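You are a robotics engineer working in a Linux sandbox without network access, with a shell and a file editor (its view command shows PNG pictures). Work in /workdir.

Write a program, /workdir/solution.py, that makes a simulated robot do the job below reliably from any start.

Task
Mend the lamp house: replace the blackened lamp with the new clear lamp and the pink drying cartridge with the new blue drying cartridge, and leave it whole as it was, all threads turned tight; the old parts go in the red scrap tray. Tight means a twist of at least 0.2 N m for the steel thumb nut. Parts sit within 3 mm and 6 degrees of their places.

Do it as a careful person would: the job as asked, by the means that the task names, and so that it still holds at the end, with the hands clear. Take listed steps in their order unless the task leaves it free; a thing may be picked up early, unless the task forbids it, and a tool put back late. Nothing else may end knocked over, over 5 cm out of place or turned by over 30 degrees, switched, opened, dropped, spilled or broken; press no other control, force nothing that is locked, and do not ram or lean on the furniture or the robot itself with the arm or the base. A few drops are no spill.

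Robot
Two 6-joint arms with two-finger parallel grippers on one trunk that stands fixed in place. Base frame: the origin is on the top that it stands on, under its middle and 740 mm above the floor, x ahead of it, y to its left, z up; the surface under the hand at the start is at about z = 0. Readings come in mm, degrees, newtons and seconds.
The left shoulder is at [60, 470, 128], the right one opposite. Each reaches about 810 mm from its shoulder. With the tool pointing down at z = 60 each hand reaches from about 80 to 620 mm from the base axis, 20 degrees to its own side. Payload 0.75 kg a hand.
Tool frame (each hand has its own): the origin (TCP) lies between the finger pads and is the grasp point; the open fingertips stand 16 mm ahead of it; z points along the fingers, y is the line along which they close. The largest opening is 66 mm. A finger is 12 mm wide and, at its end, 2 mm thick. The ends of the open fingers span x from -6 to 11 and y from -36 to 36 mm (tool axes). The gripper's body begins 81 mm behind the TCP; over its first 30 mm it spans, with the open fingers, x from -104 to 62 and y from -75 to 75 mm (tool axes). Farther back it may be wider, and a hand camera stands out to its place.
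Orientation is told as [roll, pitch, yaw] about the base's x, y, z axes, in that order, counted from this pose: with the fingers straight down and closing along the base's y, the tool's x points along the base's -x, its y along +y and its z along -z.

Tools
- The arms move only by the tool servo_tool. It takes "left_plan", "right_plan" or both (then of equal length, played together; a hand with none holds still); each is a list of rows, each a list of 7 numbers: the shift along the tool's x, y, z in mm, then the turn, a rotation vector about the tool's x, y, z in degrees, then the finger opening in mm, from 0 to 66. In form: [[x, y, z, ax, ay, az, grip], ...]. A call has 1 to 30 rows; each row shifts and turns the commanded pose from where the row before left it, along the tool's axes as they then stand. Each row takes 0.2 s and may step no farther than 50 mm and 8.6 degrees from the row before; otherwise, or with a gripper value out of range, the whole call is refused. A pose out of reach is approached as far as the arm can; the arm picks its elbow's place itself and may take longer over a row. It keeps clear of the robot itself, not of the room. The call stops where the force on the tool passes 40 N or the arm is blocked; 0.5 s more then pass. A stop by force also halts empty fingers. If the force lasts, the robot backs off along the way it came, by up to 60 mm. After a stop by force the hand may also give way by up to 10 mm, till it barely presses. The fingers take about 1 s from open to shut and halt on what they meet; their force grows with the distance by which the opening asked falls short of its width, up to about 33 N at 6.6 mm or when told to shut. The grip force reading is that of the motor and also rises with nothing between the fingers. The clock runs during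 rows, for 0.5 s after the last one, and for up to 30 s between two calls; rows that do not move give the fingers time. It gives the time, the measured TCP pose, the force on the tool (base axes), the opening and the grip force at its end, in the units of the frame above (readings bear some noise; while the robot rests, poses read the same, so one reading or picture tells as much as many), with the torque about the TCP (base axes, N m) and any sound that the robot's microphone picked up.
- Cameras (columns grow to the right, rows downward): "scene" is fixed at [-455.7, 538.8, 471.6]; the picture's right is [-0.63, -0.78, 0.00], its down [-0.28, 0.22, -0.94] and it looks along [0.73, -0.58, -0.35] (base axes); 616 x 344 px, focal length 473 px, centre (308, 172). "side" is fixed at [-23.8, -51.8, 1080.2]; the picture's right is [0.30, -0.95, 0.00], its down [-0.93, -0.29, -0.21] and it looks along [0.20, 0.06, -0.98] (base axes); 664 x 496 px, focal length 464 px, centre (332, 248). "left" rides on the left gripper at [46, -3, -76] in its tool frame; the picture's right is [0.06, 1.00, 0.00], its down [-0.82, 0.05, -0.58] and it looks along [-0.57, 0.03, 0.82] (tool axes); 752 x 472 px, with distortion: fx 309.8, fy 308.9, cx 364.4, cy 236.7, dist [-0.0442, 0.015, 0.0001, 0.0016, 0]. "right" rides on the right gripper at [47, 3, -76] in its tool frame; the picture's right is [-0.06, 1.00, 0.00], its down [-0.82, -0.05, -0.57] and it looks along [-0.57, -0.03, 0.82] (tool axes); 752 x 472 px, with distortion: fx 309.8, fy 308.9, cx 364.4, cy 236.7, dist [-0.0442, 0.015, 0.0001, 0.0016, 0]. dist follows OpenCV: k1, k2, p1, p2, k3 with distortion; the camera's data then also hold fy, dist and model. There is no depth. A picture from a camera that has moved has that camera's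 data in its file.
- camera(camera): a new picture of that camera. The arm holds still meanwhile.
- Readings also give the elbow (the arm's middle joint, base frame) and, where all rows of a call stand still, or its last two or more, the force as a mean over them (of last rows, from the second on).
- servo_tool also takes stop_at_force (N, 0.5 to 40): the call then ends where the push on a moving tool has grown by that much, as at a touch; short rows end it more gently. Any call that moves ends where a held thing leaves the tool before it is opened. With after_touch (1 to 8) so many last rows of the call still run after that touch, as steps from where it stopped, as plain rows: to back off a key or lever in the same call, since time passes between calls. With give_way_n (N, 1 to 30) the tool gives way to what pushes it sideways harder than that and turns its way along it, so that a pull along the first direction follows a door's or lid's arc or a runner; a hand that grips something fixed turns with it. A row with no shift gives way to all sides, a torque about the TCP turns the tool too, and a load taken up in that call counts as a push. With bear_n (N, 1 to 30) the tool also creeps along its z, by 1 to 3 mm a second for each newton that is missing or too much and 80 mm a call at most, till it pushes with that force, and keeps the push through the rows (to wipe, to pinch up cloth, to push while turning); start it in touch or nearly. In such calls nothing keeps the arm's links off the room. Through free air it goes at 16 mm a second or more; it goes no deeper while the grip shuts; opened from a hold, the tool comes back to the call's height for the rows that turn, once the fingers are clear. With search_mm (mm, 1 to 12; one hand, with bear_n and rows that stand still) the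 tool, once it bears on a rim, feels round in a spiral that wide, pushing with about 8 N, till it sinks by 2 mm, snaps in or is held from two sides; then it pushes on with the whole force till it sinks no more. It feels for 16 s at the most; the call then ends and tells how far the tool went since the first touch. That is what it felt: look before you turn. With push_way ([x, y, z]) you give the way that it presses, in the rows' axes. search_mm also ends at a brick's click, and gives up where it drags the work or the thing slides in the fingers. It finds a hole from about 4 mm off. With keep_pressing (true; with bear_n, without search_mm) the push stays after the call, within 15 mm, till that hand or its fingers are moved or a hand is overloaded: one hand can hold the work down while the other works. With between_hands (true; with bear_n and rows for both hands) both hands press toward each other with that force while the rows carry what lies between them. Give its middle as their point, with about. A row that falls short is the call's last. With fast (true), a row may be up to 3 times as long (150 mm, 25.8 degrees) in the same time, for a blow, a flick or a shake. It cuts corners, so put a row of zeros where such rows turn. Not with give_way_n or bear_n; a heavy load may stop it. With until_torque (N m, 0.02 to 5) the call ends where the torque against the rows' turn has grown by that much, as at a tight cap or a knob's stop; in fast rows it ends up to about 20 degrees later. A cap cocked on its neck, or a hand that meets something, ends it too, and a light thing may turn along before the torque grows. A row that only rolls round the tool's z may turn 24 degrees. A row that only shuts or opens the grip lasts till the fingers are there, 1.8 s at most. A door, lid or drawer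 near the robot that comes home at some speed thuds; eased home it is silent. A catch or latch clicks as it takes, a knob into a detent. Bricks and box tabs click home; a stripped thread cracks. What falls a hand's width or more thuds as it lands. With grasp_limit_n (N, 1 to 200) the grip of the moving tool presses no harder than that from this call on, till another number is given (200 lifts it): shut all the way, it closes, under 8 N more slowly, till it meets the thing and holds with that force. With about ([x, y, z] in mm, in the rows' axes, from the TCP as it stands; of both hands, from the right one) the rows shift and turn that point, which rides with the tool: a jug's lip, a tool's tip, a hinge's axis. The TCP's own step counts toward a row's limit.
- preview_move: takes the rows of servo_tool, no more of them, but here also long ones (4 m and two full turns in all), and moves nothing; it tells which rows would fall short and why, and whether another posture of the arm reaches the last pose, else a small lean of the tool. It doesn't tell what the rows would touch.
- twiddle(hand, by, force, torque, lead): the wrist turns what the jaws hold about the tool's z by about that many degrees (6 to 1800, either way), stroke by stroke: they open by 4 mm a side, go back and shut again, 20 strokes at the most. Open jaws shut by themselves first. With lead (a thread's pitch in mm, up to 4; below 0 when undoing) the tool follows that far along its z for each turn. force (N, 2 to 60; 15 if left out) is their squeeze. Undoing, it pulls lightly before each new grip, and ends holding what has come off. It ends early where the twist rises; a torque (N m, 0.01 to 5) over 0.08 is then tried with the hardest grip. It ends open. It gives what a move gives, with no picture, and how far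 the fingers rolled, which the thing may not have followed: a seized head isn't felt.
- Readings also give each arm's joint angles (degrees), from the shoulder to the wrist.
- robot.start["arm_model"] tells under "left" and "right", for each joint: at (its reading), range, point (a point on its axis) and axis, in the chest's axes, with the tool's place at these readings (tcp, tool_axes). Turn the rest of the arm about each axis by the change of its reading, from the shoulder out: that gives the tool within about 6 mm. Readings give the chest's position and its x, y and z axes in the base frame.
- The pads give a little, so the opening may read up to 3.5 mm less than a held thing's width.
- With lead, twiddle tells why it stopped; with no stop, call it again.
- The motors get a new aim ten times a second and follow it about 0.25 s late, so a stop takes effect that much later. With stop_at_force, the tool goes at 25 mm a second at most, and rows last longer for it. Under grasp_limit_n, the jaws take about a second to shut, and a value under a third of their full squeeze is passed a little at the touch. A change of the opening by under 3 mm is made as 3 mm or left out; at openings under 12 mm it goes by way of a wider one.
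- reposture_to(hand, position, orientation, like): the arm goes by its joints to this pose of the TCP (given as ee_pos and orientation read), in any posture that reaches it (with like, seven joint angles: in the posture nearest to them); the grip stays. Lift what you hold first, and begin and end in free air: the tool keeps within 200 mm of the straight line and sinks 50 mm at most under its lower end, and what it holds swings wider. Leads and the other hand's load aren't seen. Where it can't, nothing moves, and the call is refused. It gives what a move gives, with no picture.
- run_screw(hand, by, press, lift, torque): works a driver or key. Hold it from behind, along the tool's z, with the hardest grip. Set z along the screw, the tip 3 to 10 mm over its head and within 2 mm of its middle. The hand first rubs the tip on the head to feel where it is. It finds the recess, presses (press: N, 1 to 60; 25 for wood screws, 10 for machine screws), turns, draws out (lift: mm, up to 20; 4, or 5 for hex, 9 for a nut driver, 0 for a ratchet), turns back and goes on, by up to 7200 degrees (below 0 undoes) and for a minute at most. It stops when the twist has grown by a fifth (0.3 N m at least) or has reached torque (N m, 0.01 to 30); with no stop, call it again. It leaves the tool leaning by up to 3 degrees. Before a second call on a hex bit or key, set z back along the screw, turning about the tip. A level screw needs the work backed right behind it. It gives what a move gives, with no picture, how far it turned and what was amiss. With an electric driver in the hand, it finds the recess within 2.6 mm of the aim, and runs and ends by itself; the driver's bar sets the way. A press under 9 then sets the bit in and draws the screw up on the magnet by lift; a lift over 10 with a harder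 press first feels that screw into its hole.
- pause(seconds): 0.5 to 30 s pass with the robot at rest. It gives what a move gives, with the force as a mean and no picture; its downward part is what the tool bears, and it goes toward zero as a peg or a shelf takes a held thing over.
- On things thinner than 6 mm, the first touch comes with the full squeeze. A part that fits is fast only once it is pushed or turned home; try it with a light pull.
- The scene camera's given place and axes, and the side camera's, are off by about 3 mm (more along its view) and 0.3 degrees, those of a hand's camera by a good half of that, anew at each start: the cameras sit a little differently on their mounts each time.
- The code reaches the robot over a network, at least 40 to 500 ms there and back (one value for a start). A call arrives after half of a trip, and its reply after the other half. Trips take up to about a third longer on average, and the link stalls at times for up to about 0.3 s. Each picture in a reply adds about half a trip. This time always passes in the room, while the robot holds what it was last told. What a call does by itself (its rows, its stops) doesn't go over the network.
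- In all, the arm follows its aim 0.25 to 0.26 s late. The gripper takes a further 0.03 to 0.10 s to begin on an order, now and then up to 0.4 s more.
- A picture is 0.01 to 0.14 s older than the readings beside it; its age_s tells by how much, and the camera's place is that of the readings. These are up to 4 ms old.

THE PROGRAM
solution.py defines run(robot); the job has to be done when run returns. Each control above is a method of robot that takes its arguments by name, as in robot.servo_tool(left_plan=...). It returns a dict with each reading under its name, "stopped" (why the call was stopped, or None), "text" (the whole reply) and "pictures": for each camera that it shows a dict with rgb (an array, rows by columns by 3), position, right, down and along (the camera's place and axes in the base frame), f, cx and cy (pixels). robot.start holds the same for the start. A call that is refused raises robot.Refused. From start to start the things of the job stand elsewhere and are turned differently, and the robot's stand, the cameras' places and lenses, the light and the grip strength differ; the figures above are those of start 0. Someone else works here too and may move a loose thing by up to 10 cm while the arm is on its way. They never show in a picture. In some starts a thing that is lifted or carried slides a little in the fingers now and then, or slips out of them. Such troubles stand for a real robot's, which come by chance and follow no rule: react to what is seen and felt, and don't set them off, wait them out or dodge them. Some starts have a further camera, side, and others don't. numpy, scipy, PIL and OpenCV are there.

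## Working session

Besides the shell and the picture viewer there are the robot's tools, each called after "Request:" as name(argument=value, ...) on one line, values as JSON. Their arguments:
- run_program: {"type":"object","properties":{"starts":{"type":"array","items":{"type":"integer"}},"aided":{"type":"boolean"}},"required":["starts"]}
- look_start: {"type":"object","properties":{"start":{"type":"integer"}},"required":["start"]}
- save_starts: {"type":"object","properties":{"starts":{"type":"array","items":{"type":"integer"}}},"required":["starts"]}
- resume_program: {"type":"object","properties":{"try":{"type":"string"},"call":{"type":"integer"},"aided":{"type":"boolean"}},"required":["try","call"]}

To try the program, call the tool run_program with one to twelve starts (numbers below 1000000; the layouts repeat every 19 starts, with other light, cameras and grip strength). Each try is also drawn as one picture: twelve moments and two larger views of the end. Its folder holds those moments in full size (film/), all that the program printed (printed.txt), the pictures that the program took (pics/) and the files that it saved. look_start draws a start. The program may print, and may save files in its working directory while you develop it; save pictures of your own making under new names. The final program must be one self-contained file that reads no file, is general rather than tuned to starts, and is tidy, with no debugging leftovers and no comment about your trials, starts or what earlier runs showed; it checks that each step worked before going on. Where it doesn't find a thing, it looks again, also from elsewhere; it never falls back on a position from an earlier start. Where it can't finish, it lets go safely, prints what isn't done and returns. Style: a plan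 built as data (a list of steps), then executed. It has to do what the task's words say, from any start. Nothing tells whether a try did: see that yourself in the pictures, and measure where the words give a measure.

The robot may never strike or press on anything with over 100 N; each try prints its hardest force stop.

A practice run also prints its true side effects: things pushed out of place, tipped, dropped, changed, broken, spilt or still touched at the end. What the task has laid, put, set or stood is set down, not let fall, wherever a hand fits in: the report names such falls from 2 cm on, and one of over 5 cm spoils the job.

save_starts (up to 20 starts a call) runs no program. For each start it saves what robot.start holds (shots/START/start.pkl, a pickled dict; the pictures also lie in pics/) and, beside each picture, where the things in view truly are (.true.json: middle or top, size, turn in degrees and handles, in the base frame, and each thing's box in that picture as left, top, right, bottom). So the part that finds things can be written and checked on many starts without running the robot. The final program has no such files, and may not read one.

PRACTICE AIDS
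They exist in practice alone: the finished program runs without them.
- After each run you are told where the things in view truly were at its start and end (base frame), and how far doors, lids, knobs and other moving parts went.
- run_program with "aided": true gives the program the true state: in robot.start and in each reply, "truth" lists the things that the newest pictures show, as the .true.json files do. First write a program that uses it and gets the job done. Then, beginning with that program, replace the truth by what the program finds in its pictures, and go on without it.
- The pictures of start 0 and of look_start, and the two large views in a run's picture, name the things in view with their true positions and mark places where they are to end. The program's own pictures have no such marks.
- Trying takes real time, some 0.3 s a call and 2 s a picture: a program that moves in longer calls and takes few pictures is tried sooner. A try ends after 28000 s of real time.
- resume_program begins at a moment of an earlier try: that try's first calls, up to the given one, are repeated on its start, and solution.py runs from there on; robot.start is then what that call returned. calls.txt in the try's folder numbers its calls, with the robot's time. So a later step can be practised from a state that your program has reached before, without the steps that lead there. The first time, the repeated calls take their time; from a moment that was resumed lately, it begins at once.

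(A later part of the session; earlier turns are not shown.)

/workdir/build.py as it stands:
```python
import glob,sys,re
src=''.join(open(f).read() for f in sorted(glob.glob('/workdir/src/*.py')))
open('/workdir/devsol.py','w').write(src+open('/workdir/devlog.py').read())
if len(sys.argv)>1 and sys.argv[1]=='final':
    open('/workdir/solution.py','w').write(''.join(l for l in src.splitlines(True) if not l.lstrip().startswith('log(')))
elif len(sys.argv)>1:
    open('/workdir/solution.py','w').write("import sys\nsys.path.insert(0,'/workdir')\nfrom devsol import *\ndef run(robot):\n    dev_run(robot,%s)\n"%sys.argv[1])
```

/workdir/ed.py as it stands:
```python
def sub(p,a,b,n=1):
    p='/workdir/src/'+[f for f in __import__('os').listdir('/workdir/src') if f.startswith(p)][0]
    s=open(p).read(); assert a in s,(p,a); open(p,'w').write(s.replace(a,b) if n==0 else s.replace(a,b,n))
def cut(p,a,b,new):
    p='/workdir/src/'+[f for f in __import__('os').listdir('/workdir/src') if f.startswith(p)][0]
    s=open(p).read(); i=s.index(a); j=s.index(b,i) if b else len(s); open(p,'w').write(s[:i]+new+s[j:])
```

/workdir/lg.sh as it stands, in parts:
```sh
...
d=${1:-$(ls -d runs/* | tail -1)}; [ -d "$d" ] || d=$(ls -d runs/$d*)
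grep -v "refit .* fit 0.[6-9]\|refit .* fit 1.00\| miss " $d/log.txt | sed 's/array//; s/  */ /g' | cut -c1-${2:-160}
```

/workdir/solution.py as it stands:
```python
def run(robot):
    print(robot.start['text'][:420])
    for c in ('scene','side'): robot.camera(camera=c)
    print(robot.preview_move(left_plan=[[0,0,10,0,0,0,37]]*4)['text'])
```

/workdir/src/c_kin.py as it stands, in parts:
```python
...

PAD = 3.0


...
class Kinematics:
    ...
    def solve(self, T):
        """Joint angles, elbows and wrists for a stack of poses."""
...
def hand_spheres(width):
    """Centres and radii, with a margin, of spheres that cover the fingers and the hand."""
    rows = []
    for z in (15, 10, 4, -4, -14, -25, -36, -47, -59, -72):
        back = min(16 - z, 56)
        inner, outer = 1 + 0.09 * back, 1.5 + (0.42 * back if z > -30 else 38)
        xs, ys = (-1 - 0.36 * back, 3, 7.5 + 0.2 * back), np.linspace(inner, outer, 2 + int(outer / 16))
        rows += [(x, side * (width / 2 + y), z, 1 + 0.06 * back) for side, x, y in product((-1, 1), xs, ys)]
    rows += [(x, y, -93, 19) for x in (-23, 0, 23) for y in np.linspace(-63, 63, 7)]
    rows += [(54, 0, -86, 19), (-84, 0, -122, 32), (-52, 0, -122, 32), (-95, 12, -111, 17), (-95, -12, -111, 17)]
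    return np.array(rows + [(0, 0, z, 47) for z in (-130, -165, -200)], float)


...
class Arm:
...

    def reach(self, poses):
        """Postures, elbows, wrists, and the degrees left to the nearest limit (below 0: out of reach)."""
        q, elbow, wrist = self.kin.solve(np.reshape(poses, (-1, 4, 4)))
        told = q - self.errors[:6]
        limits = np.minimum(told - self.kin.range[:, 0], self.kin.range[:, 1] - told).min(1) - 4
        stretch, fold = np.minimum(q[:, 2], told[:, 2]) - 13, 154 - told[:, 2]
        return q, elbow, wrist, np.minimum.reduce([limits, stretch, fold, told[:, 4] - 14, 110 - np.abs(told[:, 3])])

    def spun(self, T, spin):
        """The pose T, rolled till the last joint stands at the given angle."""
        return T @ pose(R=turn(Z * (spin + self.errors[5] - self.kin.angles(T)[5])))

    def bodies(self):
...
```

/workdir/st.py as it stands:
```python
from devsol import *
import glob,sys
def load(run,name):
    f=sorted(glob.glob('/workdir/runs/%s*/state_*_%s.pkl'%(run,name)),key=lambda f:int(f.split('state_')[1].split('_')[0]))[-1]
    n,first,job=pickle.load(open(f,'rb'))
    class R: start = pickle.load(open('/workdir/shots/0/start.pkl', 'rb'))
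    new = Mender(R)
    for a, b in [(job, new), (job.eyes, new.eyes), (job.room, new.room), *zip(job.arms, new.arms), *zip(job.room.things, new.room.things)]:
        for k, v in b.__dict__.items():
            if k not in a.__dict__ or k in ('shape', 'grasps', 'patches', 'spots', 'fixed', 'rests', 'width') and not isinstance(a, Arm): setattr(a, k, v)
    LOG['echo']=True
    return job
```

```bash
cd /workdir; for s in 110 119; do echo == $s; grep -B14 -A3 "HITCH" runs/062_start$s/log.txt | sed 's/  */ /g' | cut -c1-190; done
```

```text
== 110
[556|601] in hand thumb nut fit 0.97/97 [ 0.1 0.1 -0.3] [ 0. -0.5 -0. ] @[ 0.5 182.6 45.1] T:err[ 3.5 -0.4 -0.4] tilt 0.3/0
[559|604] in hand thumb nut fit 0.85/85 [-0. 0. 0.2] [-0. -0.3 -0. ] @[144.9 90.9 129.2] T:err[ 1.9 -3.2 -0.3] tilt 0.8/1
[559|604] refit lamp house fit 0.92/153 [ 0.2 -1.1 -0.3] [ 0.1 0. -0. ] @[157.3 44. -0.3]
[562|607] in hand thumb nut fit 0.92/92 [-0.2 -0. 0.3] [ 0.1 -0.1 -0. ] @[145.9 90.1 123.1] T:err[ 2. -2.9 -0.4] tilt 0.3/1
[562|607] refit lamp house fit 0.95/147 [ 0.3 0.5 -0.5] [ 0.2 -0.1 -0. ] @[157.8 43.9 -0.5]
[569|614] refit lamp house fit 0.93/95 [ 1. 0.3 -0.4] [0.4 0.1 0.1] @[158.4 43. -0.4]
[569|614] miss [ 0.2 -0.9 -0.3]
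[574|619] refit lamp house fit 0.97/100 [ 0.1 -0.2 -0.3] [ 0.3 0.1 -0. ] @[158.2 42.8 -0.3]
[574|619] miss [-0. 0.2 -0. ]
[574|619] mark mount
[575|619] work 2 12.02 p[145.9 91.8 126.8] w24.3 F[-0.9 -2.5 5.9] M[0.07, 0.06, 0.03] 
[576|619] work 2 12.01 p[145.9 91.8 126.8] w24.3 F[-0.3 -1.4 11.2] M[0.17, 0.08, -0.01] 
[577|619] first stroke 328.85 -1.53 p[144.9 93.6 125.2] w24.3 F[ 0.7 -0.9 5.5] M[0.12, -0.03, 0.09] 
[578|619] tug 7.74 p[144.1 95.8 133. ] w24.3 F[ 0.8 0. -4.8] M[-0.08, -0.08, 0.08] 
[580|619] HITCH a thumb nut does not take the thread
[582|628] plan thumb nut left g0 c0.0->[146. 89. 96.]H 3.02
[584|630] in hand thumb nut fit 0.93/91 [ 1.4 0. -1.1] [-0.1 5.1 -0. ] @[146.4 88.4 134.9] T:err[ 1.4 -2.8 -0.6] tilt 5.7/7
[584|630] refit lamp house fit 0.86/152 [-2.4 0.1 -0.6] [0.2 0.3 0.5] @[157.7 45.1 -0.6]
== 119
[528|570] miss [-0.3 -0.5 -0.8]
[529|570] grip thumb nut 25.00
[531|573] in hand thumb nut fit 0.99/102 [-0.3 0.1 0.4] [-0. -0.6 0. ] @[178.9 272.6 44.2] T:err[-2.2 2.7 -0.3] tilt 0.8/0
[534|576] in hand thumb nut fit 0.94/97 [-0.1 0. 0.3] [-0.1 -0.6 -0. ] @[199.5 139.1 130.9] T:err[-0.4 3. 0.4] tilt 1.0/1
[534|576] refit lamp house fit 0.79/142 [-0.1 0.2 -0. ] [ 0.1 -0.1 0.2] @[167.7 101.6 -0. ]
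[536|578] in hand thumb nut fit 0.90/92 [ 0.2 -0. -0.3] [-0. -0.1 0. ] @[198.6 138.9 125.1] T:err[-0.4 2.9 -0.4] tilt 0.3/2
[536|578] refit lamp house fit 0.74/128 [0.2 0.8 0.1] [ 0.6 -0.1 0.1] @[168.2 100.9 0.1]
[539|581] refit lamp house fit 0.77/107 [-0.6 -2.6 -0.6] [-1. 0.1 -0.3] @[166.5 103. -0.6]
[539|581] miss [ 0.4 0.3 -0.4]
[539|581] mark mount
[540|581] work 2 10.48 p[197.9 143.6 126.3] w24.6 F[-2.4 5.6 -1.6] M[-0.08, -0.16, 0.09] 
[541|581] work 2 9.50 p[197.7 142.7 125.3] w24.2 F[-1.5 4.8 12.2] M[0.16, -0.01, 0.05] 
[542|581] first stroke 328.92 0.06 p[196.3 142.1 125.4] w24.2 F[ 0.6 -1.6 4.8] M[0.07, 0.04, 0.12] 
[543|581] tug 4.98 p[195.3 145.4 130.4] w24.2 F[-1.1 0. -4.3] M[-0.06, -0.08, 0.07] 
[545|581] HITCH a thumb nut does not take the thread
[547|590] plan thumb nut left g0 c0.0->[198. 139. 95.]H 3.06
[549|592] in hand thumb nut fit 0.76/77 [-0.7 -0.1 0.3] [ 0.1 -2.7 -0. ] @[197.1 136.2 133.6] T:err[-0.8 2.7 0.1] tilt 3.2/3
[549|592] refit lamp house fit 0.80/139 [-0.1 0.6 -0.2] [ 0. -0.4 -0.1] @[167.1 102.7 -0.2]
```

```bash
cd /workdir; python3 - <<'E'
from ed import *
cut('c','    def reach(self, poses):','    def spun(','''    def reach(self, poses):
        """Postures, elbows, wrists, and the degrees left to the nearest limit (below 0: out of reach).
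        One limit is that the arm keeps the bracket on its wrist away from its shoulder."""
        poses = np.reshape(poses, (-1, 4, 4))
        q, elbow, wrist = self.kin.solve(poses)
        told = q - self.errors[:6]
        limits = np.minimum(told - self.kin.range[:, 0], self.kin.range[:, 1] - told).min(1) - 4
        stretch = np.minimum(q[:, 2], told[:, 2]) - 13
        fold = 5 * (np.linalg.norm(poses[:, :3] @ (*BRACKET, 1) - self.kin.shoulder, axis=1) - 132)
        return q, elbow, wrist, np.minimum.reduce([limits, stretch, fold, told[:, 4] - 14, 110 - np.abs(told[:, 3])])

''')
sub('c','PAD = 3.0\n','PAD, BRACKET = 3.0, (-84, 0, -122)\n')
sub('c','(-84, 0, -122, 32)','(*BRACKET, 32)')
E
python3 build.py; python3 t16.py 062_start116 055_start78 060_start102 055_start45 > v/o1.txt 2>&1 & python3 t16.py 056_start83 062_start113 060_start99 060_start103 > v/o2.txt; wait; cat v/o1.txt v/o2.txt
```

```text
L2 l46u<4,4 s19>T | r90L l38u<14,11 s17> | l38u<9,6 s13>L r55T | l90uL l38u<9,6 s13> | 21s
L2 l46u<4,4 s19>T | r90L l38u<14,11 s18> | r46u<8,6 s6>T | l90uL l38u<9,6 s14> | 20s
L7 r46u<13,11 s11>T | l55uL r46u<13,11 s11> | r66<0,4 s19>L l55T | r90L r66<0,4 s19> | 35s
L7 r46u<13,11 s13>T | l55uL r46u<13,11 s13> | r66<0,4 s18>L l55T | r90L r66<0,4 s18> | 32s
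L7 r46u<11,11 s11>T | l46u<1,1 s19> | r66<0,4 s20>L l55T | r90L r66<0,4 s20> | 24s
L18 l55u<15,11 s3>T | r90L l38u<14,11 s18> | r66<8,6 s2>T | r66uL l38u<9,6 s13> | 19s
L4 r46u<4,4 s20>T | r55u<2,2 s14> | r66<0,4 s18>T | r55u<0,3 s27> | 6s
L8 r46u<4,4 s19>T | l90L l38u<14,11 s18> | r55<8,6 s3>T | l38u<9,6 s13> | 15s
```

```bash
cd /workdir; ls runs/062_start116/state_*step9.pkl runs/062_start109/state_*step9.pkl; python3 build.py "stop=13,state='/workdir/runs/062_start116/state_246_step9.pkl',blind=True"
```

```text
runs/062_start109/state_252_step9.pkl
runs/062_start116/state_246_step9.pkl
```

Request:
resume_program(try="runs/062_start116", call=246, aided=true)

```text
start 116: the program ran to its end; ended at 992 s after 248 calls; force stops 0; side effects: none; picture: runs/065_start116/film.png
truly, at the start (base frame, mm): lamp house base middle [127.0, 194.0, 52.0], turned -101.0 degrees; lamp hood middle [131.0, 193.0, 75.0], turned -101.0 degrees; blue drying cartridge middle [107.0, 38.0, 10.0], turned -1.0 degrees; clear lamp middle [90.0, -118.0, 14.0], turned -124.0 degrees; steel thumb nut middle [140.0, 240.0, 104.0], turned -101.0 degrees; steel thumb nut middle [123.0, 146.0, 104.0], turned -101.0 degrees; lamp scrap top [30.0, -240.0, 4.0], turned -90.0 degrees; spares holder middle [180.0, -240.0, 10.0], turned -90.0 degrees; leaflet middle [378.0, -68.0, 133.0], turned -88.0 degrees; leaflet middle [389.0, -890.0, 133.0], turned -90.0 degrees
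truly, at the end (base frame, mm): lamp house base middle [127.0, 196.0, 52.0], turned -100.0 degrees; lamp hood middle [-2.0, 239.0, 45.0], turned -90.0 degrees; blue drying cartridge middle [128.0, 174.0, 54.0], turned -134.0 degrees; clear lamp middle [134.0, 211.0, 59.0], turned 92.0 degrees; steel thumb nut middle [118.0, 329.0, 9.0], turned -160.0 degrees; steel thumb nut middle [177.0, 329.0, 9.0], turned 156.0 degrees; blackened lamp middle [0.0, -218.0, 18.0], turned 147.0 degrees; pink drying cartridge middle [50.0, -276.0, 14.0], turned -150.0 degrees; lamp scrap top [29.0, -242.0, 4.0], turned -90.0 degrees; leaflet middle [378.0, -68.0, 133.0], turned -88.0 degrees; spares holder middle [180.0, -240.0, 10.0], turned -90.0 degrees; red scrap tray middle [29.0, -242.0, 15.0], turned -90.0 degrees
calls 494 wall 398 cpu 41
```

```bash
cd /workdir; grep "plan\|approach\|HITCH\|set down\|refit tray" runs/065_start116/log.txt | sed 's/  */ /g' | cut -c1-150; python3 build.py "stop=13,state='/workdir/runs/062_start109/state_252_step9.pkl',blind=True"
```

```text
[247|284] plan blackened lamp left g46 c0.7->[ -1. -245. 18.]T 9.38
[250|287] approach 18.64 4.34
[267|305] refit tray fit 0.98/89 [ 0.8 0.7 -0.8] [0.1 0.1 0. ] @[ 33.3 -239.6 -0.8]
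[272|305] set down blackened lamp -0.06 p[ 17.5 -213. 23.5] w26.4 F[0.6 0.4 4.3] M[0.09, 0.01, -0.05] 
[284|322] plan clear lamp right g90 c0.6->[ 96. -74. 14.] 14.96
[287|325] refit tray fit 0.96/74 [-1.1 0.4 -0.1] [ 0.1 0.2 -0.1] @[ 33.7 -238.4 -0.1]
[287|325] approach 37.18 1.34
[306|339] set down clear lamp 0.06 p[129.5 -53. 19.9] w26.4 F[1.7 5. 4.3] M[-0.12, 0.16, 0.03] 
[312|351] plan clear lamp left g38 c0.9->[137. 214. 30.]H 3.73
[317|356] approach 24.22 12.15
[348|388] plan pink cartridge left g38 c0.9->[ 99. -72. 10.] 14.57
[352|392] approach 21.79 8.53
[376|412] set down pink cartridge 2.50 p[130.3 -54.8 21.1] w18.5 F[ 2.1 -0.2 7.4] M[-0.12, 0.17, -0.17] 
[382|423] plan pink cartridge right g55 c0.3->[ 66. -295. 14.]T 2.76
[387|428] approach 25.57 13.47
[402|443] refit tray fit 0.88/64 [ 0.3 -2. -0.4] [0.1 0. 0.1] @[ 31.7 -238.7 -0.4]
[407|443] set down pink cartridge 0.01 p[ 44.4 -263.1 20.5] w18.5 F[ 1. -2.6 7.8] M[-0.13, 0.02, 0.01] 
[418|460] plan blue cartridge left g90 c1.3->[138. -51. 10.] 16.08
[421|463] approach 41.20 6.68
[437|475] set down blue cartridge 1.08 p[150.6 -28.5 18.1] w18.5 F[-2. -0.2 7.8] M[0.27, -0.09, 0.06] 
[443|485] plan blue cartridge left g38 c0.9->[130. 175. 30.]H 6.06
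[446|488] approach 26.61 10.42
```

Request:
resume_program(try="runs/062_start109", call=252, aided=true)

```text
start 109: the program ran to its end; ended at 1052 s after 262 calls; force stops 0; side effects: none; picture: runs/066_start109/film.png
truly, at the start (base frame, mm): lamp house base middle [81.0, 188.0, 52.0], turned -19.0 degrees; lamp hood middle [82.0, 193.0, 75.0], turned -19.0 degrees; blue drying cartridge middle [172.0, -78.0, 10.0], turned 97.0 degrees; clear lamp middle [234.0, -24.0, 14.0], turned 80.0 degrees; steel thumb nut middle [37.0, 209.0, 104.0], turned -19.0 degrees; steel thumb nut middle [128.0, 177.0, 104.0], turned -19.0 degrees; lamp scrap top [30.0, -240.0, 4.0], turned -90.0 degrees; spares holder middle [180.0, -240.0, 10.0], turned -90.0 degrees; leaflet middle [431.0, 13.0, 133.0], turned -84.0 degrees; leaflet middle [389.0, -890.0, 133.0], turned -90.0 degrees
truly, at the end (base frame, mm): lamp house base middle [82.0, 191.0, 52.0], turned -18.0 degrees; lamp hood middle [212.0, 303.0, 45.0], turned 120.0 degrees; blue drying cartridge middle [104.0, 189.0, 54.0], turned -53.0 degrees; clear lamp middle [68.0, 202.0, 59.0], turned -7.0 degrees; steel thumb nut middle [-26.0, 124.0, 9.0], turned -123.0 degrees; steel thumb nut middle [-27.0, 272.0, 9.0], turned -36.0 degrees; blackened lamp middle [10.0, -200.0, 18.0], turned -37.0 degrees; pink drying cartridge middle [30.0, -274.0, 14.0], turned 180.0 degrees; lamp scrap top [30.0, -240.0, 4.0], turned -90.0 degrees; leaflet middle [431.0, 13.0, 133.0], turned -84.0 degrees; spares holder middle [180.0, -240.0, 10.0], turned -90.0 degrees; red scrap tray middle [30.0, -240.0, 15.0], turned -90.0 degrees
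calls 514 wall 430 cpu 40
```

```bash
cd /workdir && ls && wc -l src/* && cat build.py
```

```text
__pycache__
all13.sh
all16.sh
all3.sh
build.py
dev.py
devlog.py
devsol.py
e1.py
ed.py
exp.py
fallback_059.py
hc.py
lampset.py
lg.sh
mont.py
nl.sh
ov.py
pics
runs
shots
solution.py
src
st.py
start0
state_open15.pkl
state_spares15.pkl
t1.py
t10.py
t11.py
t12.py
t13.py
t14.py
t15.py
t16.py
t17.py
t18.py
t19.py
t2.py
t20.py
t21.py
t22.py
t23.py
t24.py
t3.py
t4.py
t5.py
t6.py
t7.py
t8.py
t9.py
v
wc.py
    76 src/a_geom.py
   458 src/b_vision.py
   278 src/c_kin.py
   235 src/d_things.py
   389 src/e_room.py
   231 src/f_eyes.py
   536 src/g_job.py
  2203 total
import glob,sys,re
src=''.join(open(f).read() for f in sorted(glob.glob('/workdir/src/*.py')))
open('/workdir/devsol.py','w').write(src+open('/workdir/devlog.py').read())
if len(sys.argv)>1 and sys.argv[1]=='final':
    open('/workdir/solution.py','w').write(''.join(l for l in src.splitlines(True) if not l.lstrip().startswith('log(')))
elif len(sys.argv)>1:
    open('/workdir/solution.py','w').write("import sys\nsys.path.insert(0,'/workdir')\nfrom devsol import *\ndef run(robot):\n    dev_run(robot,%s)\n"%sys.argv[1])
```

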